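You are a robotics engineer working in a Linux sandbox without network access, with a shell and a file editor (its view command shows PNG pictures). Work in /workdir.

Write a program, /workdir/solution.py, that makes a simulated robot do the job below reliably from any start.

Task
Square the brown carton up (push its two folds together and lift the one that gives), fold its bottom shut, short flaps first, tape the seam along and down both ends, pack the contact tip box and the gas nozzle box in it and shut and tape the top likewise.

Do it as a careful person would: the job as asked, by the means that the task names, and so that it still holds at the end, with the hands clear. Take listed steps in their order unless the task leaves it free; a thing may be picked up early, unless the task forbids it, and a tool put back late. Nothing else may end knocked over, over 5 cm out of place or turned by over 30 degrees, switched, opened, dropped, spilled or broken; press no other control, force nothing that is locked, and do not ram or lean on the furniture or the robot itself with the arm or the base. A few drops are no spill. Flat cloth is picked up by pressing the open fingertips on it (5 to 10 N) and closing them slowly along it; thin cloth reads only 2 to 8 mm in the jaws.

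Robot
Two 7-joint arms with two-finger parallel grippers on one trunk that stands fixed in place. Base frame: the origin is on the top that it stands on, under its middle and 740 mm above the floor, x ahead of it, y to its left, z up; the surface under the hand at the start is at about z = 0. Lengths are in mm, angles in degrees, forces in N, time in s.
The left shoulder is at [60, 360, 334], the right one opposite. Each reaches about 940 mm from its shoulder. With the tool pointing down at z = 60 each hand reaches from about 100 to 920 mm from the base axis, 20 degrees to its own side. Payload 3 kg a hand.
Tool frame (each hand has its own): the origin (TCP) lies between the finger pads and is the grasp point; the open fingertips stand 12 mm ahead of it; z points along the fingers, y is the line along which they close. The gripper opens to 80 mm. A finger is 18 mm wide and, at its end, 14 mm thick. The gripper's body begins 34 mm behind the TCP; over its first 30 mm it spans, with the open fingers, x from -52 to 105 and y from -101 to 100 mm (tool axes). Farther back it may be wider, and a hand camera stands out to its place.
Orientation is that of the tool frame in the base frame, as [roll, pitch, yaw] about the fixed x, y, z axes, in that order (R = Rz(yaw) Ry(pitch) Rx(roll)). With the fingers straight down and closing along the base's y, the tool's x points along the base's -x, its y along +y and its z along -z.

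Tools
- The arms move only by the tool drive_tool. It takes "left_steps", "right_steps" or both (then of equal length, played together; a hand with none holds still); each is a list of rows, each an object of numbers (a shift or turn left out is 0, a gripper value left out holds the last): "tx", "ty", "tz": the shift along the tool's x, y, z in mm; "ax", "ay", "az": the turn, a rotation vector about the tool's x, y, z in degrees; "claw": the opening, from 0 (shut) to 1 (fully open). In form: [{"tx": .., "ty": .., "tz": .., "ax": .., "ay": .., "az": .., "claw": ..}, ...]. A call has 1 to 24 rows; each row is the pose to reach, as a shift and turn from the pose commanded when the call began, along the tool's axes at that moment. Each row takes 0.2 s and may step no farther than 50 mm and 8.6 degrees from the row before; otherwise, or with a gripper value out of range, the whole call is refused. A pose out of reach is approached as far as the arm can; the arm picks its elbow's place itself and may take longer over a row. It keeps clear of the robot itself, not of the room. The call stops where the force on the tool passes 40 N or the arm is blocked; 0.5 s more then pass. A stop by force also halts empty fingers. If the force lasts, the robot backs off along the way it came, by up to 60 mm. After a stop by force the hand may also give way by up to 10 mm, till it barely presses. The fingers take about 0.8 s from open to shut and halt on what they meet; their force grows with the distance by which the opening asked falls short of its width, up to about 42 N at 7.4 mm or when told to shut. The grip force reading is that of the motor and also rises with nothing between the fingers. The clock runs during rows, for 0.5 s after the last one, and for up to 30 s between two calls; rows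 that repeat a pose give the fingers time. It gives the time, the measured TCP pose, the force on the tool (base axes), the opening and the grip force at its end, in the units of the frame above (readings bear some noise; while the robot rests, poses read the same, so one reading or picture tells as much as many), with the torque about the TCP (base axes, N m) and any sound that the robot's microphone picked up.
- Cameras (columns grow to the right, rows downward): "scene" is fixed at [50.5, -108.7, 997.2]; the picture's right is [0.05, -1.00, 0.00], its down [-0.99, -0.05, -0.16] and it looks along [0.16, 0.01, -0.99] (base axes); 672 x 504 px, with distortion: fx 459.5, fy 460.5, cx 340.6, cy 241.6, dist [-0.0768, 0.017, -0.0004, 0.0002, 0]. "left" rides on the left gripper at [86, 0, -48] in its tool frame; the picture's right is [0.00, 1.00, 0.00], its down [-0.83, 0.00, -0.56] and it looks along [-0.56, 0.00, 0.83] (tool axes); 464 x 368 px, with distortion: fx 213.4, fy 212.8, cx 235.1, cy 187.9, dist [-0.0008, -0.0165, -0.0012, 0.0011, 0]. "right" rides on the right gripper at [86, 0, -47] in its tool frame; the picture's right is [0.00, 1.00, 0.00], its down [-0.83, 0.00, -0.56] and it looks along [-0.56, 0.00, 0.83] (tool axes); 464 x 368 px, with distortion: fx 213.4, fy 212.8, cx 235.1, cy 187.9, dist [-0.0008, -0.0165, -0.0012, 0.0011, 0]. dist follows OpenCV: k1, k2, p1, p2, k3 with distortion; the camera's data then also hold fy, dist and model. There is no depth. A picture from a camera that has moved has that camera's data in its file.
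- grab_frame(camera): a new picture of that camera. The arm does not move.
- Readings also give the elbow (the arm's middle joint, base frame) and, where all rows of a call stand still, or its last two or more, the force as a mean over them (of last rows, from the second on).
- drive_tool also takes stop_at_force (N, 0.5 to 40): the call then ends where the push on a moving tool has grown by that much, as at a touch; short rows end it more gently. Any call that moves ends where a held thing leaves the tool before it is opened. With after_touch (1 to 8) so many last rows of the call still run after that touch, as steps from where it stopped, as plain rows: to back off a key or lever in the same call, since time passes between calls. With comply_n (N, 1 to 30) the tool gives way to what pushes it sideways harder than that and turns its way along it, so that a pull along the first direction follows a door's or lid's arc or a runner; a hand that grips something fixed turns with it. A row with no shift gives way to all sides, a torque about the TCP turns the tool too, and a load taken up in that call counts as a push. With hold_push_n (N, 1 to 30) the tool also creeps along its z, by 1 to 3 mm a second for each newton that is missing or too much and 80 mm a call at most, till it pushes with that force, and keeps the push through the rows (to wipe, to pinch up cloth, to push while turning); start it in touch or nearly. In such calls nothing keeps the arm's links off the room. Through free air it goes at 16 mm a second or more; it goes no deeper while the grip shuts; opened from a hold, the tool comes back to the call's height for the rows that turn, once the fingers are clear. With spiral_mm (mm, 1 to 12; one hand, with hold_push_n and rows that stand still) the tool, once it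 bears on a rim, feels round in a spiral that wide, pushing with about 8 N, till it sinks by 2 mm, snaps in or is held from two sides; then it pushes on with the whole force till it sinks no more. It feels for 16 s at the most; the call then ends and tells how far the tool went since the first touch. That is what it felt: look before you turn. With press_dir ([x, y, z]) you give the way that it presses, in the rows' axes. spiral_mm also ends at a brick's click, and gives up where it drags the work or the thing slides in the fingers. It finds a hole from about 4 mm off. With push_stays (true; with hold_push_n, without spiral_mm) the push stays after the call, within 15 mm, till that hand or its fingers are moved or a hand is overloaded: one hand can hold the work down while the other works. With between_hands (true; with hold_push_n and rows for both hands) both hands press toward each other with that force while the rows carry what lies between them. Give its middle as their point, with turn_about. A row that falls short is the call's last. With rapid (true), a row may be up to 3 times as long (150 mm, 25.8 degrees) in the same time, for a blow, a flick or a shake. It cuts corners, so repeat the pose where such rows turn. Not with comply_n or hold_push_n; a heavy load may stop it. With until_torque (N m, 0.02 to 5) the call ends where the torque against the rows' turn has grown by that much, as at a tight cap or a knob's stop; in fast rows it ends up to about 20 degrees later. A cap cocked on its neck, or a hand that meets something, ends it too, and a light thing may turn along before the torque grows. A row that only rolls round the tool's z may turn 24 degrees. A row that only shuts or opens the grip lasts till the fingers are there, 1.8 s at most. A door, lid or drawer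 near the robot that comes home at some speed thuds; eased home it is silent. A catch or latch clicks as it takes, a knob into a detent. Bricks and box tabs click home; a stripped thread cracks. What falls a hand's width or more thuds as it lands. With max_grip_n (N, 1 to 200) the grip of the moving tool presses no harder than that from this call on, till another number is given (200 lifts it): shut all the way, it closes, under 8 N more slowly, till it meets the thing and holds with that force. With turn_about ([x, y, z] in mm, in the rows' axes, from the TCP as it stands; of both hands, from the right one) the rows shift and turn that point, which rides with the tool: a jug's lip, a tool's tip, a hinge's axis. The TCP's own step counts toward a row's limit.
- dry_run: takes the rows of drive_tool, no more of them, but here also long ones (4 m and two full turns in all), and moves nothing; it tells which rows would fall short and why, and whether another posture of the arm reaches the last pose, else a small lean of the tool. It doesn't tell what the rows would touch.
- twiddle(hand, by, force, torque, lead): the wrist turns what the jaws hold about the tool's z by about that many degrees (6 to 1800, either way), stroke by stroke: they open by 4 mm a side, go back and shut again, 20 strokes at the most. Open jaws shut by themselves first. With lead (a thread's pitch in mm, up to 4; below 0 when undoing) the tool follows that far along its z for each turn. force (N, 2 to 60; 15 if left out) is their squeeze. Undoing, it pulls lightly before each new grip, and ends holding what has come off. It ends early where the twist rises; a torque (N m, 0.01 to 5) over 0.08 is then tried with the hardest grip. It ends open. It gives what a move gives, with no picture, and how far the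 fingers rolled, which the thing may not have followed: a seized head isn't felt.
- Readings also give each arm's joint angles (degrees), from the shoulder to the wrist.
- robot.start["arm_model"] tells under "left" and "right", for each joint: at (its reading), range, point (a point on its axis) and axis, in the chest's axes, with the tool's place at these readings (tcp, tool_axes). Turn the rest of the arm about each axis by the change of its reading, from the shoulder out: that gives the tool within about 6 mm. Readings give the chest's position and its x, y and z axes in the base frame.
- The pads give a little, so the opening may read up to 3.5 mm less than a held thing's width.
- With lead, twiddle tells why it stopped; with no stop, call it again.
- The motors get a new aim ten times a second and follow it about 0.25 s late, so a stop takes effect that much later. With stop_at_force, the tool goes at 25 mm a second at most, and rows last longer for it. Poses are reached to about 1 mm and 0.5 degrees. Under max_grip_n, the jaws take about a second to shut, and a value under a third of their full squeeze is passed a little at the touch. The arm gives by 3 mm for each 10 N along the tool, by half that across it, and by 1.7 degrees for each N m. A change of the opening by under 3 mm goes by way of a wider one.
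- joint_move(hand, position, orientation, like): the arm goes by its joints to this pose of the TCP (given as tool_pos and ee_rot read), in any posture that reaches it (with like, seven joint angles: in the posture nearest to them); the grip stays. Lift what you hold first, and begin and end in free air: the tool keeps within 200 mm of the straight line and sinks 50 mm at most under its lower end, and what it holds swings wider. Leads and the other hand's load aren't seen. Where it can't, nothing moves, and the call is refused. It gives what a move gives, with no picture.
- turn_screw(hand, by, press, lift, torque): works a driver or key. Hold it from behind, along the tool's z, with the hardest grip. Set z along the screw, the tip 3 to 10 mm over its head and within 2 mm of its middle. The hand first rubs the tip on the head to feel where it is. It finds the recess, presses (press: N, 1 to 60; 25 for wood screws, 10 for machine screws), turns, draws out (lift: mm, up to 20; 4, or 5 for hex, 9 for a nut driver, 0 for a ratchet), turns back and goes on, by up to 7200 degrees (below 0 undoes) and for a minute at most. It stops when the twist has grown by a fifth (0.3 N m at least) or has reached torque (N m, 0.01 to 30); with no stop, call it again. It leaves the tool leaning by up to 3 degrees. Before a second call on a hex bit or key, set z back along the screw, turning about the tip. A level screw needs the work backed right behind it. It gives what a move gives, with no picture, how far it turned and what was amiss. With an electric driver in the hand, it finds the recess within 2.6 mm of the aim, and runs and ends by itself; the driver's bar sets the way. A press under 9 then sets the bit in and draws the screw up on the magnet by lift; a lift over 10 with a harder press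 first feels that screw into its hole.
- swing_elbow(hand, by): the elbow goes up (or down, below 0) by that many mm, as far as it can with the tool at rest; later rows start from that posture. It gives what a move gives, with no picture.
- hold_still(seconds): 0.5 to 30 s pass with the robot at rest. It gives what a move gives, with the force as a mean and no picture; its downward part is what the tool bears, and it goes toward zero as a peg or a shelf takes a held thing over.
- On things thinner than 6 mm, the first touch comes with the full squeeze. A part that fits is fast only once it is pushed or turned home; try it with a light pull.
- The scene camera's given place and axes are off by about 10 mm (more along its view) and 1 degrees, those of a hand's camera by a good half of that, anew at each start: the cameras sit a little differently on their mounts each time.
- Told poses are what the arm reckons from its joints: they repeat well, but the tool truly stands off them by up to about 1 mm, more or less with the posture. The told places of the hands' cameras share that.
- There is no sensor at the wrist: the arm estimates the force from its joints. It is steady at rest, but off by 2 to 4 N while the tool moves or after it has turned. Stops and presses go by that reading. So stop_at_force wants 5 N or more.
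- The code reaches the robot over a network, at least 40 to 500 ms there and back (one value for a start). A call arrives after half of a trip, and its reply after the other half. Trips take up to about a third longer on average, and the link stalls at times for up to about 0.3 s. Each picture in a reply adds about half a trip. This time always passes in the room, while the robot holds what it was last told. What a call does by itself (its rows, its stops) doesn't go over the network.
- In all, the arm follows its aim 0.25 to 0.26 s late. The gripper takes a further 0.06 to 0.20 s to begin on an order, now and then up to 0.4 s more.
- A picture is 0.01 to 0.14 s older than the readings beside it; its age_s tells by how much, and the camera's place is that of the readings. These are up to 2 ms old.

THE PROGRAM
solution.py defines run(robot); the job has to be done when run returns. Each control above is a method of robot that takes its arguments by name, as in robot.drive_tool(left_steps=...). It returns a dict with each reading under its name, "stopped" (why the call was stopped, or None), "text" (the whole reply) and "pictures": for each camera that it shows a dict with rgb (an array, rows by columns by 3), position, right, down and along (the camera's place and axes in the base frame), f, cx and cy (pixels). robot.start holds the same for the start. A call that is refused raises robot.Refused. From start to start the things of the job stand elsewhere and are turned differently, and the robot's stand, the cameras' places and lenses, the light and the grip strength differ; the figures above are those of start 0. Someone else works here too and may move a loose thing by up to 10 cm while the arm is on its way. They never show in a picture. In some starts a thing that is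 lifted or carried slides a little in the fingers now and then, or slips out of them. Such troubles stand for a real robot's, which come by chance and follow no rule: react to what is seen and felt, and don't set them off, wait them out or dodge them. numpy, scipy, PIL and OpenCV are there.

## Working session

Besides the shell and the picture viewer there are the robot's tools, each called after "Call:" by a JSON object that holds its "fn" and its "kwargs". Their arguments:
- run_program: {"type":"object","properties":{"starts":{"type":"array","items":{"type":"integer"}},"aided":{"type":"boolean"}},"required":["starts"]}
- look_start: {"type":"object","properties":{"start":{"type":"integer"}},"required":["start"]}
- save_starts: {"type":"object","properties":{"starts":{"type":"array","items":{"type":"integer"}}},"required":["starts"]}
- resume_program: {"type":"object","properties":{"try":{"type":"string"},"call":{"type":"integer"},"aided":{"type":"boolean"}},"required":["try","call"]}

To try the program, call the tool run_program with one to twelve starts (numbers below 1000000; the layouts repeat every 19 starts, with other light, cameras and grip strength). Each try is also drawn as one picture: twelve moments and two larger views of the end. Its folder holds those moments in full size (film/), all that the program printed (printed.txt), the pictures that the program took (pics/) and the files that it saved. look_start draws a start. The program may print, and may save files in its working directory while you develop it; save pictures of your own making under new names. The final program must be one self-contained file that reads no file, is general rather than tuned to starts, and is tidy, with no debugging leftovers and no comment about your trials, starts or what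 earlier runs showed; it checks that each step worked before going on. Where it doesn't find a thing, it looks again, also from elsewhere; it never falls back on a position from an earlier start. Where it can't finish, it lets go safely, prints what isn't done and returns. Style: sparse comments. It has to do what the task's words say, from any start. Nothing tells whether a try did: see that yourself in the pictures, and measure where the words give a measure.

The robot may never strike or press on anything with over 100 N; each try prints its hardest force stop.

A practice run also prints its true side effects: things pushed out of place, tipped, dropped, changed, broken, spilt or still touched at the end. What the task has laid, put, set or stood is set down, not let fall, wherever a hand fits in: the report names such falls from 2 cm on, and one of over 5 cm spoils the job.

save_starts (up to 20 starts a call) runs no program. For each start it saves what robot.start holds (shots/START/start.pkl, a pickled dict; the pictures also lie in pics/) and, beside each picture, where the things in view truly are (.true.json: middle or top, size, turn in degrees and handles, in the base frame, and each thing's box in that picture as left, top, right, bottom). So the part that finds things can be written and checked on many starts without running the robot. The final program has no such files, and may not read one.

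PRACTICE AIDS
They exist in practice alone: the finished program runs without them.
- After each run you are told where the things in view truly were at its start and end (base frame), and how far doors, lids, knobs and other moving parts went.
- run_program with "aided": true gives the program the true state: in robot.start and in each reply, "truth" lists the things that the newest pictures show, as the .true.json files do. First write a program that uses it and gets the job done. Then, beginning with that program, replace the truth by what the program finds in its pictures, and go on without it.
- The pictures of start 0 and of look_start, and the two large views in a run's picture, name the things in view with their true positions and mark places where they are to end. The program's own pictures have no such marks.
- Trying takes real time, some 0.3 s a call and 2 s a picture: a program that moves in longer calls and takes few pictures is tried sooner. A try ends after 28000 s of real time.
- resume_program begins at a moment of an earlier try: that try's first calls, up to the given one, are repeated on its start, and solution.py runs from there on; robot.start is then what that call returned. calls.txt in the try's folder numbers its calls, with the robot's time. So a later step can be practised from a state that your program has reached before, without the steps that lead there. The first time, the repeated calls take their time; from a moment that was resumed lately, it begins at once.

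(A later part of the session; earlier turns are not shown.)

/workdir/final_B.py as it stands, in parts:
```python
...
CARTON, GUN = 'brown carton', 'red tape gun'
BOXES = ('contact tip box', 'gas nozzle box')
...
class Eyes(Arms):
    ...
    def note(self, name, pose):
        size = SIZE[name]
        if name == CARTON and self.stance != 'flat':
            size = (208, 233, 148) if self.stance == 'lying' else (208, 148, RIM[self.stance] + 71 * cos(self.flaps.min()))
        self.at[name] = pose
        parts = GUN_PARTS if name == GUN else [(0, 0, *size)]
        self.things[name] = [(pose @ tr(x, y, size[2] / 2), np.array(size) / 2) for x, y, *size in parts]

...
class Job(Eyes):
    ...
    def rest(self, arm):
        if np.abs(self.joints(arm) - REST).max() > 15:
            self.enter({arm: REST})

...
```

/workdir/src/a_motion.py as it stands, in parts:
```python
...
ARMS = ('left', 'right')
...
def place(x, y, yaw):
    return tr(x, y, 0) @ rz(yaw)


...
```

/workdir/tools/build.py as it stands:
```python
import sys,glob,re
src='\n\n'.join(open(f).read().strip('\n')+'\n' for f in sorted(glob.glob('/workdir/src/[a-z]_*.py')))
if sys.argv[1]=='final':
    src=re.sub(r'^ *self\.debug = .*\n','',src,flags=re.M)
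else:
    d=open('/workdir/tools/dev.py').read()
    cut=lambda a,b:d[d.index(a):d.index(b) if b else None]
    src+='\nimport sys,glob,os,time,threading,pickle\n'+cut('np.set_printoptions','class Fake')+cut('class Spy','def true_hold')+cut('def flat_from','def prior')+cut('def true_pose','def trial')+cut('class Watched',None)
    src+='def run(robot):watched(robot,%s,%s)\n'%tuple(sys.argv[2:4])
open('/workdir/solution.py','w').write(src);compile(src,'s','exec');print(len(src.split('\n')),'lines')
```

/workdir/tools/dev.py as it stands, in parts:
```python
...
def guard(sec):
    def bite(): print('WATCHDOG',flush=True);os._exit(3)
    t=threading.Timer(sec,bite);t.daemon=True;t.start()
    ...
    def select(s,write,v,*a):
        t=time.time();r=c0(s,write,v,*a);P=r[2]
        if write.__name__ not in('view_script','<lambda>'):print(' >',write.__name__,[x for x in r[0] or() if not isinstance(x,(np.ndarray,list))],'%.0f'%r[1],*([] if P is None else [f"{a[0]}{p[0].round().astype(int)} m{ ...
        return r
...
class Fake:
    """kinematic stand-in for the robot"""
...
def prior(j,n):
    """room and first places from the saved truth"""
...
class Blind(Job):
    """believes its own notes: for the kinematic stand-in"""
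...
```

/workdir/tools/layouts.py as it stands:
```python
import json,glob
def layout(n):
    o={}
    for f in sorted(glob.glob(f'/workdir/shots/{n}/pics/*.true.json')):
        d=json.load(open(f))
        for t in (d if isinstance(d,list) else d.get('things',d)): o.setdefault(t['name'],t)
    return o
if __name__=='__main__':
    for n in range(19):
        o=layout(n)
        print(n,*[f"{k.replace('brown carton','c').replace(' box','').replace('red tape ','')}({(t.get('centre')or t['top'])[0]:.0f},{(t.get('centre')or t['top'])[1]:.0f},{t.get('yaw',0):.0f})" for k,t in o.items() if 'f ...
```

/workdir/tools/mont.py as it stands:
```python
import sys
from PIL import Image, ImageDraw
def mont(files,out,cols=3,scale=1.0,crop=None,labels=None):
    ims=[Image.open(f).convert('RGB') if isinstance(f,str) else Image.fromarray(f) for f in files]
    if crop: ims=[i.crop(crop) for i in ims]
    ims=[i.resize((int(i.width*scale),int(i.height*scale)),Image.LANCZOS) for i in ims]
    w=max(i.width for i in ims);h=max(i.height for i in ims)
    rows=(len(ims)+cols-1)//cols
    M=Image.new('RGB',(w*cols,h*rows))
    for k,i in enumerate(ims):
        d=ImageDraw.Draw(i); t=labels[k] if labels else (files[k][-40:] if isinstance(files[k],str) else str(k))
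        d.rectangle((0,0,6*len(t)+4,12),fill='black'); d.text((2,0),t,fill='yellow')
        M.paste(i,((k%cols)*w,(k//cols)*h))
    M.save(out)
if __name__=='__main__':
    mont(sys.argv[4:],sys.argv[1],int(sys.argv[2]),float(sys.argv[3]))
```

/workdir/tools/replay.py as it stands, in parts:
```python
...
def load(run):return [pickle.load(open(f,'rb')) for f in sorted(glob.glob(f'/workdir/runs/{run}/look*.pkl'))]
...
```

```bash
cd /workdir; ls runs/050_start163 runs/050_start163/pics | head -30; wc -l runs/050_start163/calls.txt; sed -n 1,6p runs/050_start163/calls.txt | cut -c1-300; cat runs/050_start163/printed.txt; ls runs/050_start163/pics | wc -l
```

```text
runs/050_start163:
calls.txt
film
film.png
pics
printed.txt
solution.py

runs/050_start163/pics:
000_left.json
000_left.png
000_right.json
000_right.png
000_scene.json
000_scene.png
006_scene.json
006_scene.png
007_left.json
007_left.png
008_right.json
008_right.png
022_scene.json
022_scene.png
023_left.json
023_left.png
024_right.json
024_right.png
030_scene.json
030_scene.png
031_left.json
391 runs/050_start163/calls.txt
1 0.9 s drive_tool
2 3.3 s joint_move
3 4.4 s drive_tool
4 6.6 s joint_move
5 6.9 s grab_frame
6 7.4 s grab_frame
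Stopped: cannot see the red tape gun. Not done: tape the bottom, stand it upright, pack the boxes, fold the top, tape the top, put the tape gun back.
206
```

View /workdir/runs/050_start163/film.png

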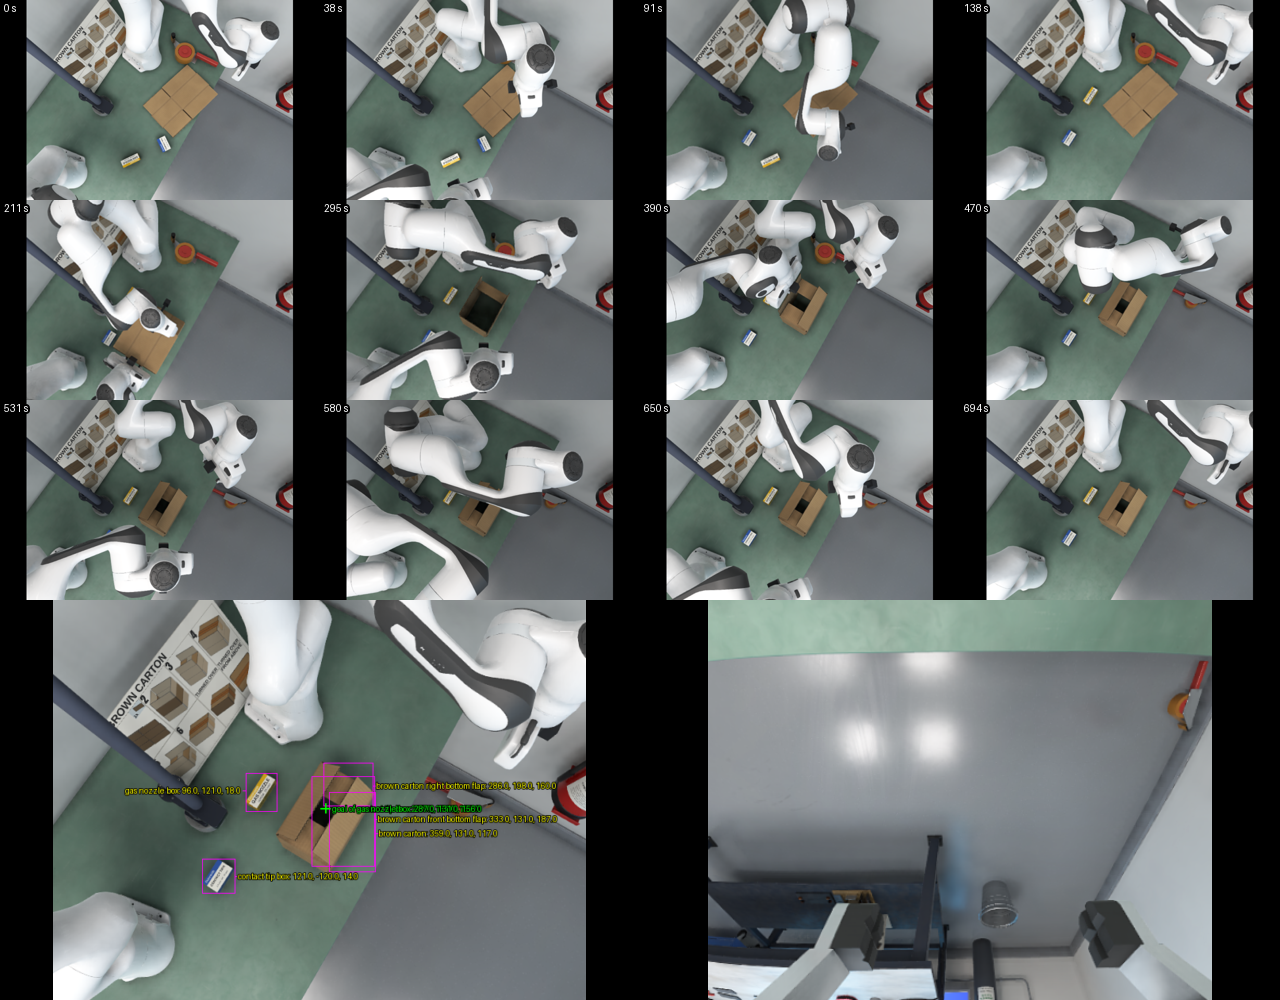

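View /workdir/runs/050_start246/film.png

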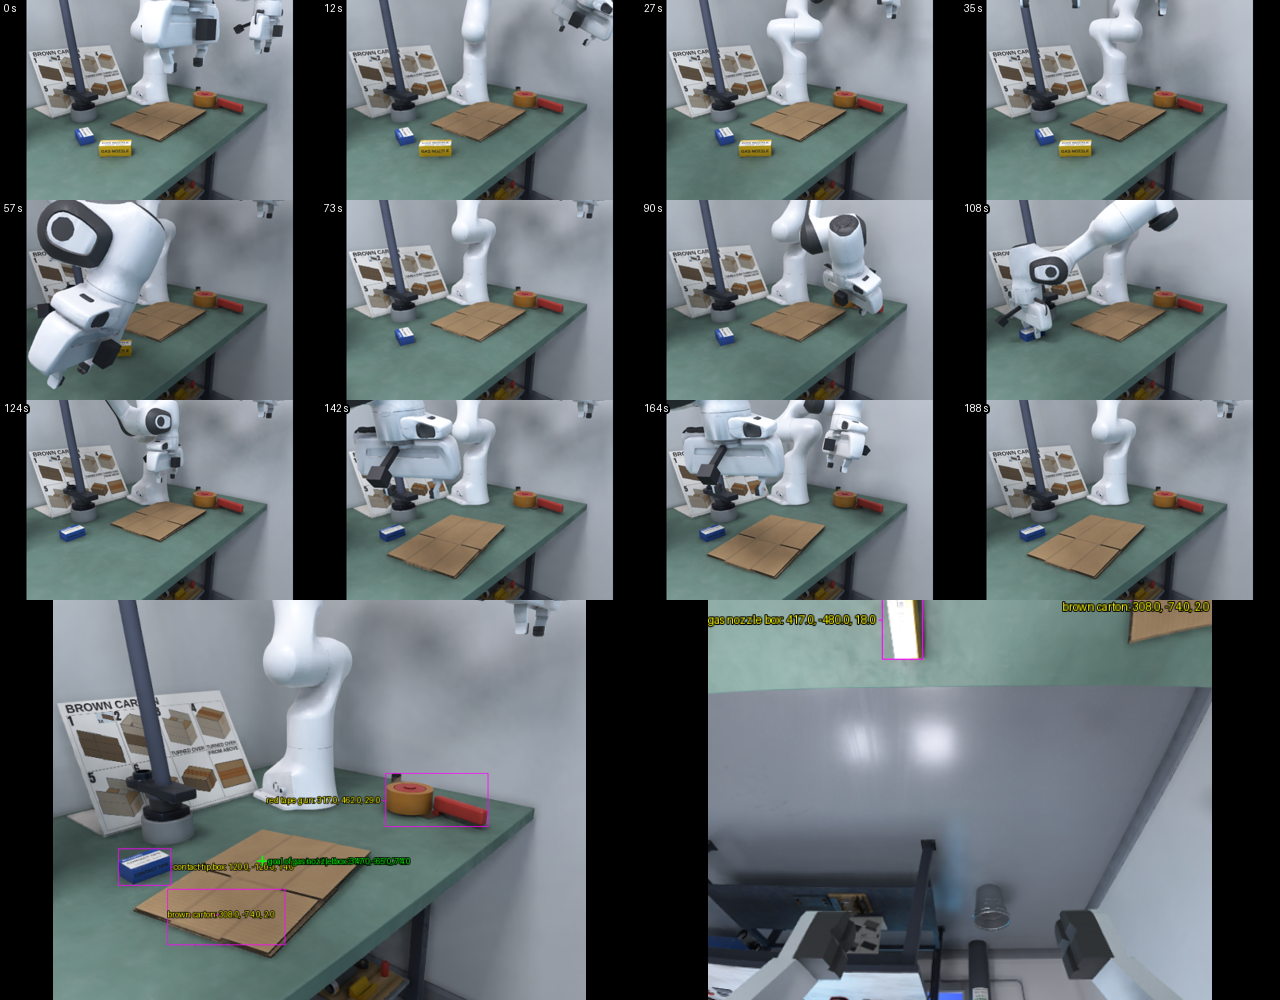

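```bash
cd /workdir && awk '$2>400 && $2<500' runs/050_start163/calls.txt | tr '\n' ';' | sed 's/ s / /g; s/drive_tool/d/g; s/joint_move/J/g; s/grab_frame/G/g'; echo; ls runs/050_start163/pics | grep png | awk -F_ '$1>215 && $1<300' | tr '\n' ' '; echo; cat runs/050_start163/pics/030_scene.json | head -c 600; echo; cat runs/050_start246/calls.txt | tr '\n' ';' | sed 's/ s / /g; s/drive_tool/d/g; s/joint_move/J/g; s/grab_frame/G/g'
```

```text
214 401.6 d;215 405.2 J;216 406.3 d;217 407.4 J;218 407.7 G;219 408.1 G;220 408.6 G;221 411.9 J;222 412.9 d;223 415.0 J;224 416.4 d;225 418.5 d;226 420.1 d;227 421.5 d;228 423.7 d;229 424.7 d;230 426.9 J;231 427.9 d;232 430.9 J;233 431.2 G;234 431.7 G;235 432.1 G;236 435.5 J;237 438.1 J;238 440.6 J;239 442.1 d;240 443.6 J;241 445.9 J;242 448.3 J;243 449.8 J;244 450.0 G;245 452.1 d;246 454.3 d;247 456.5 d;248 458.1 d;249 459.5 d;250 459.8 G;251 466.1 J;252 467.2 J;253 469.8 d;254 470.1 G;255 470.6 G;256 471.0 G;257 473.3 d;258 475.7 J;259 477.9 J;260 479.0 d;261 482.3 J;262 482.6 G;263 483.1 G;264 483.6 G;265 485.8 d;266 489.3 J;267 490.3 d;268 492.6 J;269 494.9 J;270 495.3 G;271 495.8 G;272 496.2 G;273 498.5 d;
219_scene.png 236_scene.png 237_left.png 238_right.png 242_left.png 243_scene.png 252_scene.png 253_left.png 254_right.png 268_scene.png 269_left.png 270_right.png 279_left.png 286_left.png 290_scene.png 291_left.png 292_right.png 298_scene.png 299_left.png 
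{"position": [402.3, -73.8, 1169.0], "right": [0.8617, 0.5074, 0.0], "down": [0.4897, -0.8317, -0.2617], "along": [-0.1328, 0.2255, -0.9652], "f": 572.0, "cx": 340.6, "cy": 241.6, "fy": 573.2, "dist": [-0.0768, 0.017, -0.0004, 0.0002, 0], "model": "radial", "age_s": 0.119}
1 0.9 d;2 2.8 J;3 3.7 d;4 5.6 J;5 5.7 G;6 6.1 G;7 6.4 G;8 7.4 d;9 9.1 J;10 12.2 J;11 15.2 J;12 16.9 J;13 17.9 d;14 19.6 J;15 22.6 J;16 25.5 J;17 27.2 J;18 27.4 G;19 27.8 G;20 28.1 G;21 29.1 d;22 31.3 J;23 32.2 d;24 34.4 J;25 34.6 G;26 35.0 G;27 35.2 G;28 44.0 J;29 46.8 J;30 49.8 J;31 52.6 J;32 53.9 d;33 56.6 J;34 58.0 J;35 59.5 J;36 60.6 J;37 60.7 G;38 62.2 d;39 64.3 d;40 66.4 d;41 67.7 d;42 69.0 d;43 71.8 J;44 73.1 d;45 74.8 d;46 76.5 d;47 78.2 d;48 81.1 J;49 83.4 J;50 86.5 J;51 87.8 d;52 90.0 J;53 91.5 J;54 93.0 J;55 94.0 J;56 94.2 G;57 95.7 d;58 97.8 d;59 99.9 d;60 101.2 d;61 102.4 d;62 105.1 J;63 106.3 d;64 108.0 d;65 109.9 d;66 111.4 d;67 112.9 J;68 114.6 J;69 116.5 J;70 119.0 J;71 120.2 d;72 123.1 J;73 123.3 G;74 123.6 G;75 125.7 d;76 127.4 d;77 128.3 d;78 133.8 d;79 134.9 d;80 136.5 d;81 137.4 d;82 139.7 J;83 142.0 J;84 143.1 d;85 146.1 J;86 146.3 G;87 146.6 G;88 146.9 G;89 150.8 J;90 153.2 J;91 155.5 J;92 156.4 d;93 159.5 J;94 160.4 d;95 163.5 J;96 163.7 G;97 164.1 G;98 164.4 G;99 168.4 J;100 171.5 J;101 172.4 d;102 175.5 J;103 176.4 d;104 179.5 J;105 179.7 G;106 180.0 G;107 180.3 G;108 184.3 J;109 187.4 J;
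```

```bash
cd /workdir && python3 - <<'E'
import cv2,numpy as np,json
d='runs/050_start163/pics/'
names=['268_scene','279_left','286_left','290_scene','291_left','292_right']
ims=[]
for n in names:
    im=cv2.resize(cv2.imread(d+n+'.png'),(464,368));cv2.putText(im,n,(5,20),0,.6,(0,255,255),2);ims.append(im)
    j=json.load(open(d+n+'.json'));print(n,j['position'],j['along'],j['right'])
cv2.imwrite('m.png',np.vstack([np.hstack(ims[:3]),np.hstack(ims[3:])]))
E
ls runs/050_start163/film
```

```text
268_scene [402.3, -73.8, 1169.0] [-0.1328, 0.2255, -0.9652] [0.8617, 0.5074, 0.0]
279_left [273.3, 505.1, 166.1] [0.1604, 0.0074, -0.9871] [-0.0294, 0.9996, 0.0027]
286_left [245.9, 502.3, 171.6] [0.1618, 0.0036, -0.9868] [-0.0293, 0.9996, -0.0011]
290_scene [402.3, -73.8, 1169.0] [-0.1328, 0.2255, -0.9652] [0.8617, 0.5074, 0.0]
291_left [309.3, 504.6, 308.1] [0.1574, -0.0006, -0.9875] [-0.0237, 0.9997, -0.0044]
292_right [446.3, -401.3, 447.4] [0.5629, 0.003, -0.8265] [-0.0032, 1.0, 0.0014]
00_0s.png
01_38s.png
02_91s.png
03_138s.png
04_211s.png
05_295s.png
06_390s.png
07_470s.png
08_531s.png
09_580s.png
10_650s.png
11_694s.png
```

View /workdir/m.png

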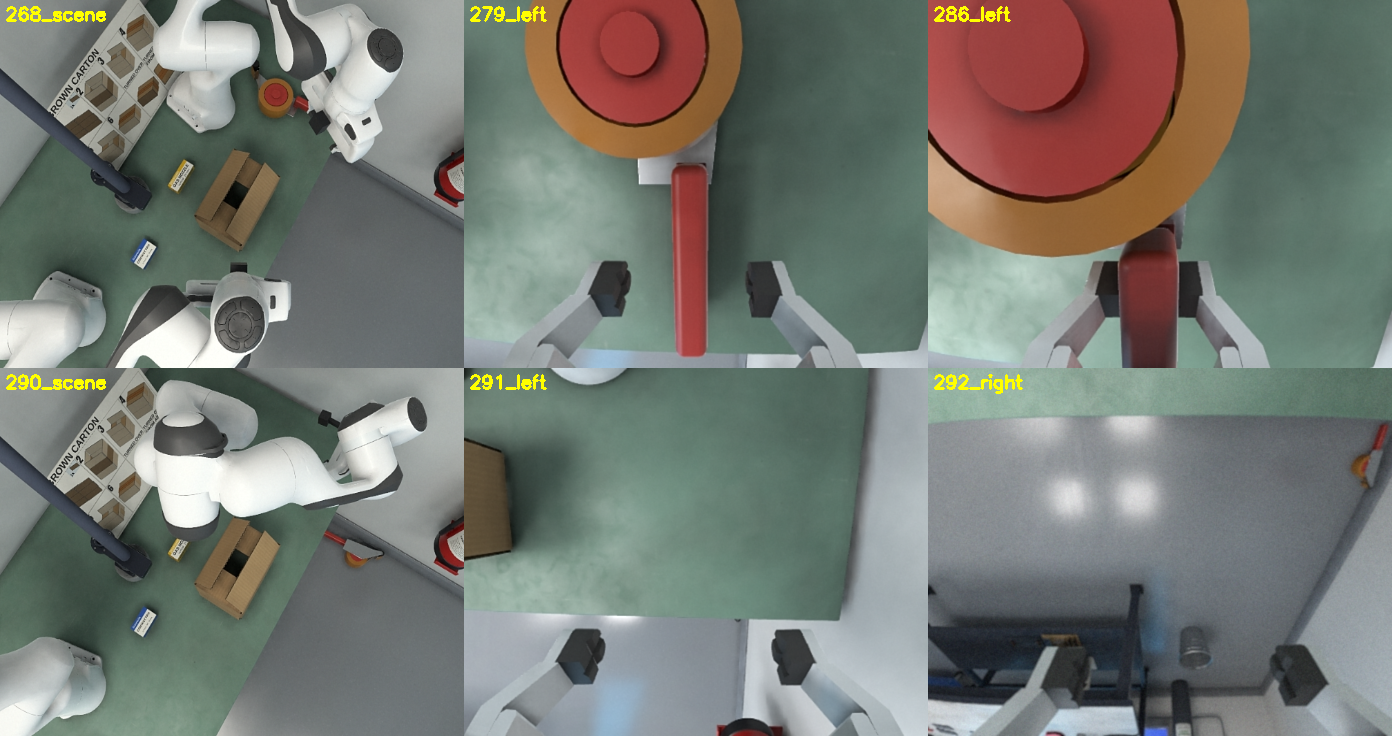

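```bash
cd /workdir && python3 tools/build.py dev 5 500 && cat > exp/gp.py <<'E'
import cv2,numpy as np,json,glob,sys
for d in sorted(glob.glob(f'/workdir/runs/{sys.argv[1]}_start*')):
    o=[]
    for f in sorted(glob.glob(d+'/pics/*_left.png')+glob.glob(d+'/pics/*_right.png')):
        im=cv2.imread(f).astype(float);j=json.load(open(f[:-3]+'json'))
        p=im[275:360,215:255].mean((0,1));red=p[2]>1.7*p[1]
        if red:
            a=np.array(j['along']);big=(im[...,2]>1.5*im[...,1]).mean()
            o.append(f.split('/')[-1][:5].replace('_','')+('p' if big<.17 else 'H' if a[2]<-.9 else 'T'))
    print(d[-8:],' '.join(o))
E
python3 exp/gp.py 050; grep -n -B12 -A6 "ran into\|w0 \|w-0 \|w1 " runs/047_start38/log.txt | cut -c1-200 | head -70
```

```text
1760 lines
start100 252lH 259lH 313lH 574lH 580lH 631lH
start123 225lH 231lH 241lT 261lT 265lT 282lT 288lH 456lH 462lH 473lT 492lT 496lT 513lT 518lH
start143 289lp 296lH 304lT 324lT 327lT 343lT 345lH 527lp 528lp 532lp 538lH 549lT 551lT 554lT 573lT 576lT 594lT 596lH 629lp 635lH 644lT 663lT 666lT 680lT 682lH
start163 
start185 247lH 253lH 263lT 283lT 286lT 305lT 309lH 329lH 336lH 346lT 366lT 369lT 383lT 389lH 555lH 561lH 573lT 592lT 595lT 612lT 618lH
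start205 287lH 321lT 338lT 343lH 510lH 542lT 559lT 564lH
start225 062rH 268lp 275lH 283lT 304lT 307lT 322lT 327lH 534lp 540lH 546lT 569lT 583lT 587lH 613rH
start246 
start249 044rp 052rH 063rH 567rp 573rH 578rH
start272 055rH 064rH 293lp 300lH 307lT 328lT 331lT 346lT 348lH 503lp 509lH 519lT 539lT 543lT 558lT 560lH 580rp 586rH 594rH 601rp
_start60 248lH 258lT 278lT 282lT 298lT 304lH 473lp 474lp 478lp 484lH 494lT 513lT 517lT 533lT 537lH
_start80 
131-300 r p[339 -12 150] lag[ 0.1 -2.4 -1.2] 0.5d F[-6 -7  2] w40 q[-90 -39 124 156 132 118 -39] 
132-302 l p[323 247 116] lag[0.1 2.4 0.5] 0.2d F[0 4 3] w40 q[-128  -55  120  155   90  136  -53] 
133-302 r p[324  16 116] lag[ 0.6 -3.5  0.3] 0.3d F[-3 -9  5] w39 q[-92 -38 134 155 142 110 -27] 
134-303 l p[323 252 115] lag[-0.4  0.2 -0.7] 0.2d F[ 0 -2  0] w40 q[-129  -56  120  155   89  136  -54] 
135-303 r p[323  12 116] lag[-0.1 -0.  -0.4] 0.3d F[-4  1  1] w40 q[-92 -38 134 155 141 110 -27] 
136-304 l p[324 283 116] lag[ 0.5  0.1 -0.1] 0.2d F[-1 -3 -1] w40 q[-133  -59  119  152   84  138  -57] 
137-304 r p[323 -19 116] lag[-0.3  0.2 -0.5] 0.3d F[-2  0  2] w40 q[-94 -40 131 158 137 115 -28] 
138-306 r p[323 -19 115] lag[-0.4 -0.3 -0.6] 0.3d F[-2  1  2] w80 q[-94 -40 131 158 137 115 -29] 
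139-312 l p[324 283 116] lag[ 0.6  0.  -0.1] 0.2d F[-1 -2 -1] w80 q[-133  -59  119  152   84  139  -57] 
140-   see#14 brown c bottom up slr 0.41 0.81 [290.5 131.2] 90.1 err [2.5 0.2] 0.0 [ 0. -0.  0.  0.] skew 0 90
141-===== fold the bottom 317 20:49:35
142- > short_script [np.int64(1), 'left', -1] 9 l[ -28  -68   51  163   47   79 -194] m8 c35 0.2s
143:321 l p[398 322 340] lag[-0.  -0.5 -0.2] 0.1d F[-1  1 -4] w0 q[ -50  -49   43  148   38   84 -148] 
144-   see#15 brown c bottom up rs 0.35 0.84 [290.  132.2] 90.9 err [1.9 1.2] 0.8 [ 0. -0.  0.  0.] skew 2 90
145:325 l p[323 233 244] lag[-0.2 -0.1 -0.2] 0.2d F[ 0  2 -2] w0 q[ -23  -61   52  166   48   70 -191] 
146:327 l p[324 233 241] lag[ 0.9 -0.4  4.5] 0.2d F[-1  2 11] w0 q[ -23  -60   53  166   48   69 -191] 
147:332 l p[323 164 155] lag[-0.2  0.6  0.3] 0.3d F[-1  4  2] w0 q[ -27  -48   76  163   64   54 -187] 
148:334 l p[323 163 274] lag[-0.7  0.5  0. ] 0.2d F[ 0  2 -3] w0 q[ -20  -60   55  158   48   74 -182] 
149-336 l p[323 163 274] lag[-0.3  0.1 -0.4] 0.2d F[ 0  3 -2] w80 q[ -21  -60   55  158   48   74 -182] 
150-339 r p[398 -58 339] lag[ 0.1  0.  -0.6] 0.2d F[-1  1 -1] w80 q[ -38  -47   63  133   51   82 -118] 
151-   see#16 brown c bottom up slr 0.38 0.96 [295.3 134.6] 92.6 err [2.  0.8] 0.8 [54. -0.  0.  0.] skew 3 87
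152-   flaps [50.  0.  0.  0.]
153- > short_script [np.int64(-1), 'right', -1] 14 r[ -22  -29   74  134   33   59 -152] m37 c29 0.1s
154:343 r p[398 -58 339] lag[ 0.1  0.  -0.7] 0.2d F[-1  1 -1] w0 q[ -38  -47   63  133   51   82 -118] 
155-   see#17 brown c bottom up ls 0.55 0.94 [294.3 134. ] 92.6 err [1.1 0. ] 0.9 [54. -0.  0.  0.] skew 2 87
156:347 r p[333  34 244] lag[-0.   0.1 -0.2] 0.2d F[0 2 0] w0 q[ -26  -27   80  136   33   54 -152] 
157:348 r p[334  35 241] lag[0.7 1.  4.5] 0.1d F[-2  0 12] w0 q[ -28  -27   81  136   34   54 -152] 
158:354 r p[330 103 155] lag[ 0.1 -0.5  0.5] 0.1d F[-2  1  3] w0 q[ -55  -33  114  127   43   47 -152] 
159:356 r p[329 104 274] lag[-0.4 -0.4 -0.5] 0.2d F[-1  1 -2] w0 q[ -38  -26   92  124   31   60 -145] 
160-358 r p[330 104 274] lag[-0.2 -0.4 -0.7] 0.2d F[-2  2 -2] w80 q[ -38  -26   92  124   31   60 -145] 
161-361 l p[401 322 339] lag[ 0.3 -0.  -0.6] 0.2d F[ 0  1 -1] w80 q[ -48  -48   42  147   36   82 -147] 
162-   see#18 brown c bottom up slr 0.49 0.95 [292.  133.3] 92.4 err [2.  1.1] 0.9 [54. 54.  0. -0.] skew 3 87
163-   flaps [50. 50.  0.  0.]
164- > first_long_script [-1, 'left'] 14 l[ -75   44  105  131  -27   83 -128] m15 c75 r[-26 -32  88 124  36  62  40] m23 c30 0.4s
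165:366 l p[405 325 340] lag[-0.2 -0.   0.2] 0.2d F[-2  0 -2] w0 q[ -44  -44   39  147   33   80 -145] 
166-366 r p[405 -56 340] lag[ 0.1 -0.3 -0.3] 0.1d F[-1  2  0] w80 q[ -34  -39   62  132   45   76 -114] 
167-   see#19 brown c bottom up s 0.17 0.43 LOST err [2.  0.8] 1.1 [54. 54.  0. -0.] skew 3 87
168-379 r p[255 132 218] lag[-0.2  0.  -0.9] 0.4d F[ 1 -2  3] w80 q[-34 -32  98 127  40  55  38] 
169-381 r p[255 132 172] lag[-0.2  0.4  0.4] 0.3d F[ 1 -1  6] w80 q[-40 -35 107 128  45  50  35] 
170:383 l p[366 192 248] lag[-0.1 -0.1  0.2] 0.1d F[ 0  1 -1] w0 q[ -82   49  110  146  -30   77 -122] 
171:384 l p[367 191 244] lag[ 1.2 -0.2  3.5] 0.1d F[-1  2 11] w0 q[ -82   49  109  146  -31   77 -122] 
172:388 l p[318 190 217] lag[1.2 0.1 0.8] 0.3d F[4 4 3] w0 q[ -66   52   89  138  -14   90 -126] 
173-391 r p[262 -58 304] lag[-0.6  0.4 -0.5] 0.3d F[2 0 1] w80 q[  3 -47  49 151  36  69  23] 
174:394 l p[296 188 178] lag[ 0.6 -0.4  2.3] 0.3d F[1 2 6] w0 q[ -84   48  105  158  -33   66 -119] 
175:396 l p[320 190 283] lag[-0.2  0.4 -0.6] 0.2d F[ 0  1 -2] w0 q[ -81   51  110  143  -17   89 -122] 
176-398 l p[319 190 284] lag[-0.4  0.5 -0. ] 0.3d F[ 0  1 -2] w80 q[ -81   51  110  143  -17   89 -122] 
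177-401 r p[263 -58 303] lag[-0.3  0.5 -0.7] 0.3d F[0 1 2] w80 q[  3 -47  49 151  36  69  24] 
178-   see#20 brown c bottom up slr 0.62 0.94 [286.9 141.6] 92.7 err [2.  1.4] 0.9 [83. 88. -1. 42.] skew 2 87
179-   flaps [60. 55.  0. 30.]
180- > second_long_script [np.int64(1), 'right', 10] 13 r[-11 -24  83 130  19  51  58] m42 c33 0.1s
181:411 r p[402 -57 340] lag[-0.  -0.1 -0.1] 0.2d F[-3  1 -1] w0 q[-75  36 120 135 -24  63 -60] 
182-   see#21 brown c bottom up ls 0.63 0.93 [284.8 140. ] 92.7 err [-0.  -0.3] 0.9 [83. 88. -1. 42.] skew 1 87
183:420 r p[213 138 248] lag[0.4 0.  0.1] 0.2d F[0 1 2] w0 q[-17 -23  90 132  18  46  59] 
184:422 r p[213 138 246] lag[0.  0.1 4.9] 0.2d F[-2 -6 15] w0 q[-18 -22  91 132  18  46  59] 
185:426 r p[283 142 178] lag[-0.5  0.5  1.5] 0.1d F[1 1 5] w0 q[-46 -28 114 129  27  38  48] 
186:429 r p[262 140 285] lag[-0.2 -0.3  0.1] 0.2d F[ 0 -1  1] w0 q[-21 -21  88 127  15  50  56] 
187-430 r p[262 140 285] lag[-0.  -0.3 -0. ] 0.2d F[0 0 0] w80 q[-21 -21  88 127  15  50  56] 
188-435 l p[402 324 340] lag[-0.   0.1 -0.4] 0.1d F[ 1  2 -2] w80 q[-119   56  130  148  -30   78  -85] 
189-   see#22 brown c bottom up slr 0.73 0.94 [285.9 144. ] 92.9 err [1.9 1.5] 0.3 [86. 86. 43. 34.] skew 0 89
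190-   flaps [60. 55. 70. 25.]
191-===== tape the bottom 436 20:51:54
192- > slide_script ['right', 0, 0] 14 r[-13  41  89 119 -46  68   4] m48 c94 0.1s
--
200-462 l p[533 402 400] lag[0.  0.1 0.3] 0.2d F[-1  0 -1] w80 q[ -5 -15   0 125   0  70  -5] 
201-   see#23 brown c bottom up slr 0.79 0.94 [288.6 130.4] 90.5 err [1.3 1. ] 0.4 [87. 87. 47. 46.] skew 0 89
202- > pick_script ['red tape gun', 'left'] 11 l[-28  33  50 127 -59  60 -26] m45 c22 0.1s
203-479 l p[533 401 400] lag[ 0.2 -0.1 -0.1] 0.1d F[-1  1 -1] w55 q[ -4 -15  -1 125   0  70  -5] 
204-   see#24 red tap  l 0.78 0.90 [520.7 302. ] 90.4 err [-0.3 -0. ] 0.4
205-484 l p[538 243  59] lag[-0.2 -0.3  0.2] 0.1d F[-1  2 -1] w55 q[-28  37  48 127 -64  59 -24] 
206-486 l p[538 257  30] lag[-0.2 -0.1 -0.2] 0.1d F[ 0  2 -2] w55 q[-27  40  44 126 -68  57 -22] 
```

Call:
{"fn": "run_program", "kwargs": {"starts": [246], "aided": true}}

```text
start 246: the program ran to its end; ended at 216 s after 125 calls; force stops 0; side effects: none; picture: runs/051_start246/film.png
truly, at the start (base frame, mm): brown carton middle [242.0, 131.0, 2.0], turned 94.0 degrees; contact tip box middle [171.0, -107.0, 14.0], turned 162.0 degrees; brown carton inside top [282.0, 134.0, 74.0], turned 94.0 degrees; gas nozzle box middle [314.0, -93.0, 18.0], turned 44.0 degrees; brown carton back bottom flap middle [313.0, 277.0, 11.0], turned to 0.0 degrees (shut 90.0, open 0.0); brown carton right bottom flap middle [307.0, 307.0, 4.0], turned to -0.0 degrees (shut 90.0, open 0.0); red tape gun middle [317.0, 462.0, 29.0], turned 166.0 degrees; brown carton left bottom flap middle [322.0, 107.0, 8.0], turned to 0.0 degrees (shut 90.0, open 0.0); brown carton front bottom flap middle [323.0, 137.0, 2.0], turned to 0.0 degrees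 (shut 90.0, open 0.0); brown carton back wall middle [232.0, 271.0, 11.0], turned to 178.0 degrees (shut 90.0, open 0.0)
truly, at the end (base frame, mm): brown carton middle [299.0, 25.0, 2.0], turned 90.0 degrees; contact tip box middle [120.0, -120.0, 14.0], turned 90.0 degrees; brown carton inside top [339.0, 25.0, 74.0], turned 90.0 degrees; gas nozzle box middle [417.0, -480.0, 18.0], turned 0.0 degrees; red tape gun middle [317.0, 462.0, 29.0], turned 166.0 degrees; brown carton right bottom flap middle [376.0, 138.0, 72.0], turned to -0.0 degrees (shut 90.0, open 0.0)
truly, parts that move: brown carton back bottom flap turns from 90 (shut) to 0 (open) degrees: 0 at the start, 0 to 0 on the way, 0 at the end; brown carton right bottom flap turns from 90 (shut) to 0 (open) degrees: -0 at the start, -0 to -0 on the way, -0 at the end; brown carton left bottom flap turns from 90 (shut) to 0 (open) degrees: 0 at the start, 0 to 0 on the way, 0 at the end; brown carton front bottom flap turns from 90 (shut) to 0 (open) degrees: 0 at the start, 0 to 0.1 on the way, 0.1 at the end; brown carton back wall turns from 90 (shut) to 0 (open) degrees: 178 at the start, 46.5 to 178 on the way, 99 at the end; brown carton left wall turns from 90 (shut) to 0 (open) degrees: 2 at the start, 2 to 133.5 on the way, 81 at the end; brown carton back top flap turns from 90 (shut) to 0 (open) degrees: 0 at the start, 0 to 0 on the way, 0 at the end; brown carton front top flap turns from 90 (shut) to 0 (open) degrees: 0 at the start, 0 to 0.1 on the way, 0.1 at the end
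```

```bash
cd /workdir && cp final_B.py solution.py; grep -v "^[0-9]* [lr] p" runs/051_start246/log.txt | cut -c1-190 | head -50; grep -A14 "drag_script" runs/051_start246/log.txt | cut -c1-150 | head -40; ls runs/050_start246/pics | grep png | tr '\n' ' '; sed -n 51,74p tools/dev.py; sed -n 123,150p tools/dev.py; cat tools/replay.py
```

```text
===== find the things 0 00:28:13
   see#3 brown c flat lrslrlr 0.83 0.95 [236.5 202.8] 94.6 err [-1.8  1.7] 0.6 [0. 0. 0. 0.] skew 0
   see#3 red tap  lrslrlr 0.65 0.84 [318.8 462.6] 166.2 err [1.8 0.6] 0.2
   see#3 contact  lrslrlr 0.69 0.93 [ 171.3 -106.8] 161.6 err [0.3 0.2] -0.4
   see#3 gas noz  lrslrlr 0.70 0.91 [314.3 -92.6] 44.2 err [0.3 0.4] 0.2
   edge 500.0 [-280. -860.  800.  676.] {'wall fittings 676.0': array([920., 676.]), 'back of the bench': array([-305.,    0.])} [  0.1   1.  -11.4   0.1   0.2   0.5   1.8  -2.6  -4.3  -0.1 
===== choose the work place 34 00:29:13
===== bring the tape gun over 34 00:29:14
===== make room 34 00:29:14
 > pick_script ['gas nozzle box', 'left'] 14 l[ 92  24 -29 132  24  29  88] m31 c78 0.1s
 > pick_script ['gas nozzle box', 'right'] 14 r[-47  44  79 155 -74  45  52] m19 c32 0.1s
 > pick_script ['gas nozzle box', 'right'] 14 r[-47  44  79 155 -74  45  52] m19 c32 0.1s
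   see#4 gas noz  r 0.56 0.95 [315.9 -91.1] 44.2 err [1.9 1.9] 0.2
 > put_script ['right'] 14 r[-114   60   81  152  -83   60   34] m22 c43 0.1s
 > pick_script ['contact tip box', 'left'] 14 l[ -1  59  73 134 -76  57 -74] m36 c62 0.0s
 > pick_script ['contact tip box', 'left'] 14 l[ -1  59  73 134 -76  57 -74] m36 c62 0.0s
   see#5 contact  l 0.86 0.96 [ 171.3 -106.8] 161.6 err [0.3 0.2] -0.4
 > put_script ['left'] 14 l[   5   62   75  133  -78   61 -139] m33 c32 0.4s
===== square the carton 111 00:31:05
 > drag_script ['right', 30, 0, -90] 13 r[ 44  28  31 111 -20  46  82] m24 c30 0.1s
   see#6 brown c flat rs 0.84 0.88 [236.3 205. ] 92.9 err [-1.9  3.8] -1.1 [0. 0. 0. 0.] skew 0
   see#7 brown c flat slr 0.87 0.80 [295.9 -21.4] 98.8 err [-2.7  0.7] 0.8 [0. 0. 0. 0.] skew 0 2
 > square_script [] 6 l[-17 -40  81 169  58  44 -74] m5 c39 r[  53   13  -33  144 -158  -27   82] m6 c68 0.5s
   see#8 brown c flat lr 0.81 0.70 [299.5 -21.9] 99.6 err [0.8 0.2] 1.6 [0. 0. 0. 0.] skew -0 2
   see#9 brown c lying slr 0.61 0.74 [300.2  35.5] 90.5 err [ 1.  -0.2] 0.4 [0. 0. 0. 0.] skew 7 81
The carton is squared, packed, and taped at the bottom and the top.
cpu 15 MB 249
 > drag_script ['right', 30, 0, -90] 13 r[ 44  28  31 111 -20  46  82] m24 c30 0.1s
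119 r p[ 533 -401  400] lag[-0.2  0.2  0.2] 0.3d F[-1 -4 -1] w80 q[ -5 -15   0 125   0  70  -5] 
   see#6 brown c flat rs 0.84 0.88 [236.3 205. ] 92.9 err [-1.9  3.8] -1.1 [0. 0. 0. 0.] skew 0
125 r p[234 232  40] lag[ 0.1 -0.5 -0.3] 0.2d F[ 1 -2  1] w80 q[ 50  42  24 110 -28  35  87] 
127 r p[234 234  24] lag[-0.1  0.9  1.4] 0.1d F[-1 -4  3] w80 q[ 50  44  23 109 -29  34  88] 
128 r p[234 234  24] lag[-0.1  0.9  2.9] 0.1d F[-2 -5  6] w80 q[ 50  44  23 108 -29  34  88] 
134 r p[292   6  24] lag[-0.   1.   3.1] 0.3d F[-2  1  8] w80 q[ 31  25  19 146 -36  13  76] 
136 r p[292   4 140] lag[ 0.2 -0.6 -0.1] 0.2d F[-1 -2 -2] w80 q[ 15   2  42 150  -3  28  50] 
137 r p[292   4 140] lag[ 0.2 -0.3 -0.2] 0.2d F[-1 -2 -1] w80 q[ 15   2  42 150  -3  28  50] 
143 l p[533 402 399] lag[ 0.   0.1 -0.5] 0.2d F[ 1  0 -1] w80 q[ -5 -15   0 125   0  70  -5] 
   see#7 brown c flat slr 0.87 0.80 [295.9 -21.4] 98.8 err [-2.7  0.7] 0.8 [0. 0. 0. 0.] skew 0 2
 > square_script [] 6 l[-17 -40  81 169  58  44 -74] m5 c39 r[  53   13  -33  144 -158  -27   82] m6 c68 0.5s
149 l p[407 165 230] lag[ 0.2 -0.5 -0. ] 0.1d F[-1  0  0] w60 q[ 70 -23 -45 153  -8  44 -87] 
149 r p[ 407 -216  230] lag[ 0.3  0.  -0. ] 0.3d F[-1 -1 -1] w60 q[-86  70 106 151 -58  74 -56] 
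   see#8 brown c flat lr 0.81 0.70 [299.5 -21.9] 99.6 err [0.8 0.2] 1.6 [0. 0. 0. 0.] skew -0 2
000_left.png 000_right.png 000_scene.png 006_scene.png 007_left.png 008_right.png 022_scene.png 023_left.png 024_right.png 030_scene.png 031_left.png 032_right.png 045_right.png 070_left.png 092_right.png 093_scene.png 107_scene.png 108_left.png 109_right.png 118_scene.png 119_left.png 120_right.png 128_scene.png 129_left.png 130_right.png         if len(A)<3:return None
        A=np.array(A,float);B=np.array(B,float);R=Rotation.align_vectors(B-B.mean(0),A-A.mean(0))[0].as_matrix()
        T=np.eye(4);T[:3,:3]=R;T[:3,3]=B.mean(0)-R@A.mean(0);return T
class Fake:
    """kinematic stand-in for the robot"""
    class Refused(Exception):pass
    def __init__(s,n=7):
        s.start=pickle.load(open(f'/workdir/shots/{n}/start.pkl','rb'));s.q={a:np.array(s.start[a+'_joint angles'],float) for a in ARMS};s.t=0;s.w={a:80 for a in ARMS}
        s.T={a:frames(a,s.q[a])[7] for a in ARMS};s.start={**s.start,**s.out()}
    def out(s):
        r={'time':s.t,'stopped':None}
        for a in ARMS:
            T=frames(a,s.q[a])[7];r.update({a+'_tool_pos':T[:3,3],a+'_ee_rot':Rotation.from_matrix(T[:3,:3]).as_euler('xyz',degrees=True),a+'_joint angles':s.q[a],a+'_ft_force':[0,0,0],a+'_grip_width':s.w[a]})
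        return r
    def joint_move(s,hand,position,orientation,like):
        s.t+=1.2+np.abs(s.q[hand]-like).max()/45;s.q[hand]=np.array(like);s.T[hand]=frames(hand,s.q[hand])[7];return s.out()
    def drive_tool(s,**k):
        for a in ARMS:
            rows=k.get(a+'_steps')
            if rows:
                path=[s.T[a]@tr(d['tx'],d['ty'],d['tz'])@rot([d['ax'],d['ay'],d['az']]) for d in rows];P=track(a,s.q[a],path)[0]
                if leeway(P).min()<1:print('!!! LIMIT',a,P[leeway(P).argmin()].round())
                s.q[a]=P[-1];s.T[a]=path[-1];n=len(rows)
                if 'claw' in rows[-1]:s.w[a]=rows[-1]['claw']*80
def flat_from(t):
    d=t['brown carton inside'];return place(*d['top'][:2],d['yaw'])@tr(70,39)
def prior(j,n):
    """room and first places from the saved truth"""
    o=layout(n%19)
    for b in BOXES:j.note(b,place(*o[b]['centre'][:2],o[b]['yaw']))
    j.note(CARTON,flat_from(o))
    j.note(GUN,place(*o[GUN]['centre'][:2],o[GUN]['yaw']) if GUN in o else place(*GUNS[n%19]))
    j.clutter=np.zeros((0,3));j.edge=EDGE.get(n%19,430)
    if n%19 in(0,2,6,8,16):
        L=place(*o['leaflet']['centre'][:2],o['leaflet']['yaw']+90)
        j.room['leaflet']=(L@tr(0,0,128)@ry(36.2),np.array([5,210,160]));j.edge=750
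        j.clutter=carry(L,[(x,y,0) for x in(-94,0) for y in range(-210,211,30)]);j.bounds=np.array([[-350,-735],[750,800.]])
    else:
        j.bounds=np.array([[-280,-800],[800,700.]]);j.room['back']=(tr(-305,0,130),np.array([200,900,130]))
class Blind(Job):
    """believes its own notes: for the kinematic stand-in"""
    def survey(s):prior(s,s.n)
    def spot(s,name,*c):s.note(name,s.at[name]);return True
    def search(s,name,*a):pass
    def look(s,*c):return []
    def find(s,name,*c):s.note(name,s.at[name]);return True
    def flap_angles(s):return np.full(4,50)
    def tape_runs(s,st):return np.array([40,40])*(1 if st==s.stance else -1)
    def in_carton(s,*a):return True
    def spot_hold(s,arm,name,hold):return hold
    def holding(s,arm):return True
    def settle(s,arm,d):return lambda:True
exec(open('/workdir/tools/dev.py').read())
from mont import mont
class Tape:
    """plays saved looks"""
    def __init__(s,d):s.d=d;s.start=d['now']
    def grab_frame(s,camera):return {'pictures':s.d['pics']}
def load(run):return [pickle.load(open(f,'rb')) for f in sorted(glob.glob(f'/workdir/runs/{run}/look*.pkl'))]
def use(e,d):e.robot.d=d;e.now=d['now']
def draw(v,parts,T,s=1,col=(255,0,255)):
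    im=cv2.resize(np.asarray(v.picture['rgb'],'u1'),None,fx=s,fy=s,interpolation=cv2.INTER_CUBIC) if not isinstance(s,tuple) else s[0]
    if isinstance(s,tuple):s=s[1]
    P=contour(v,parts,T)
    if len(P):
        for u in v.project(carry(T,P[:,:3]))[0]:cv2.circle(im,tuple(((u+.5)*s-.5).round().astype(int).tolist()),1 if s>1 else 0,col,-1)
    return im
def err(A,B,per=360):return '%5.1f %5.1f %5.1f'%(*(A[:2,3]-B[:2,3]),wrap(heading(A)-heading(B),per))
def calibrated(run,truth=True):
    """Eyes with mounts from the pads and from the true places"""
    D=load(run);e=Eyes(Tape(D[0]))
    for cam in ARMS:
        V=[]
        for d in D:
            if cam in d['pics'] and d['now'][cam+'_grip_width']>78.5 and len(d['pics'])==3 and len(V)<5:use(e,d);V+=e.look(cam)
        e.sight_pads(cam,V)
    for d in D:
        if d['what']==CARTON and len(d['pics'])==3 and (d['stance']=='flat' or truth and d['stance'] in RIM):
            use(e,d);e.stance,e.flaps=d['stance'],d['flaps'].copy();f=e.flaps.copy();p=true_pose(d['truth'],CARTON,e);e.flaps=f
            if p is None:continue
            x,share,count,change,K=fit(e.look(*CAMERAS),e.shape(CARTON),lambda x:p@place(*x[:3])@shear(1,x[3]),(.7,.7,.5,2) if truth else (40,40,20,.01),e.knowledge)
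            if share>.6:e.mounts+=change.reshape(-1,6);e.knowledge=K
    return D,e
def at_look(run,k):
    """Eyes as they were at look k (1-based) of a watched run"""
    d=pickle.load(open(f'/workdir/runs/{run}/look{k:03d}.pkl','rb'));e=Job(Tape(d));e.mounts=d['mounts'].copy();e.knowledge=d['knowledge'];e.stance,e.flaps=d['stance'],d['flaps'].copy()
    e.hold,e.held=d['hold'],d['held']
    for n,T in d['at'].items():e.note(n,T)
    return e,d,e.look(*d['pics'])
```

```bash
cd /workdir && sed -n 150,156p tools/dev.py; cat exp/all.py; cat > exp/sq.py <<'E'
exec(open('/workdir/tools/dev.py').read());guard(200)
n=18;j=Blind(Fake(n));j.n=n;prior(j,n);j.edge=500
j.note(BOXES[0],place(120,-120,90));j.note(BOXES[1],place(417,-480,0))
for a in ARMS:j.rest(a)
for yaw in (93,96,99,102,105):
    o=[]
    for x in (286,297,308):
        for y in (-54,-25,-6,4):
            j.note(CARTON,place(x,y,yaw))
            o.append('%3.0f'%j.select(j.square_script,[(place(297,yy,90),) for yy in (45,25)])[1])
        o.append('|')
    print(yaw,*o,flush=True)
E
python3 exp/sq.py
```

```text
    def settle(s,arm,d):return lambda:True
    def feel(s,*a):return lambda:True
class Aided(Job):
    """perceives through the truth, and keeps the pictures"""
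    count=0
    def survey(s):prior(s,s.n)
    def shoot(s,what,cams,**more):
exec(open('/workdir/tools/dev.py').read())
guard(1500)
import traceback
for n in map(int,sys.argv[1].split(',')):
    f=Fake(n);j=Blind(f);j.n=n;o=[];t0=time.time()
    s0=Arms.select
    def select(s,write,v,*a):
        r=s0(s,write,v,*a)
        if write.__name__=='<lambda>':return r
        if write.__name__=='pick_script' and sys._getframe(2).f_code.co_name=='shift':return r
        if r[1]<2 and r[2]:o.append(str([why(s,a,P) for a,P in r[2].items()]))
        if write.__name__!='view_script' or r[1]<5:o.append('%s%s:%.0f'%(write.__name__[:-7],''.join(a[0] for a in(r[2] or'')),r[1]))
        return r
    j.select=lambda *a:select(j,*a)
    try:
        for name,step in j.steps():step();o.append('|')
    except Trouble as e:o.append('TROUBLE '+str(e))
    print(n,*o,'sim %.0f cpu %.0f'%(f.t,time.time()-t0),j.work[0,3],flush=True)
93   8   7   5   4 |   9   8   6   5 |   8   7   7   6 |
96   9   7   4   4 |   8   7   6   5 |   8   7   6   6 |
99   7   5   3   2 |   7   6   5   3 |   6   6   6   4 |
102   7   4   3 -15 |   6   5   4   2 |   7   6   5   4 |
105   6   3 -15 -15 |   7   5   2   2 |   7   6   5   3 |
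```

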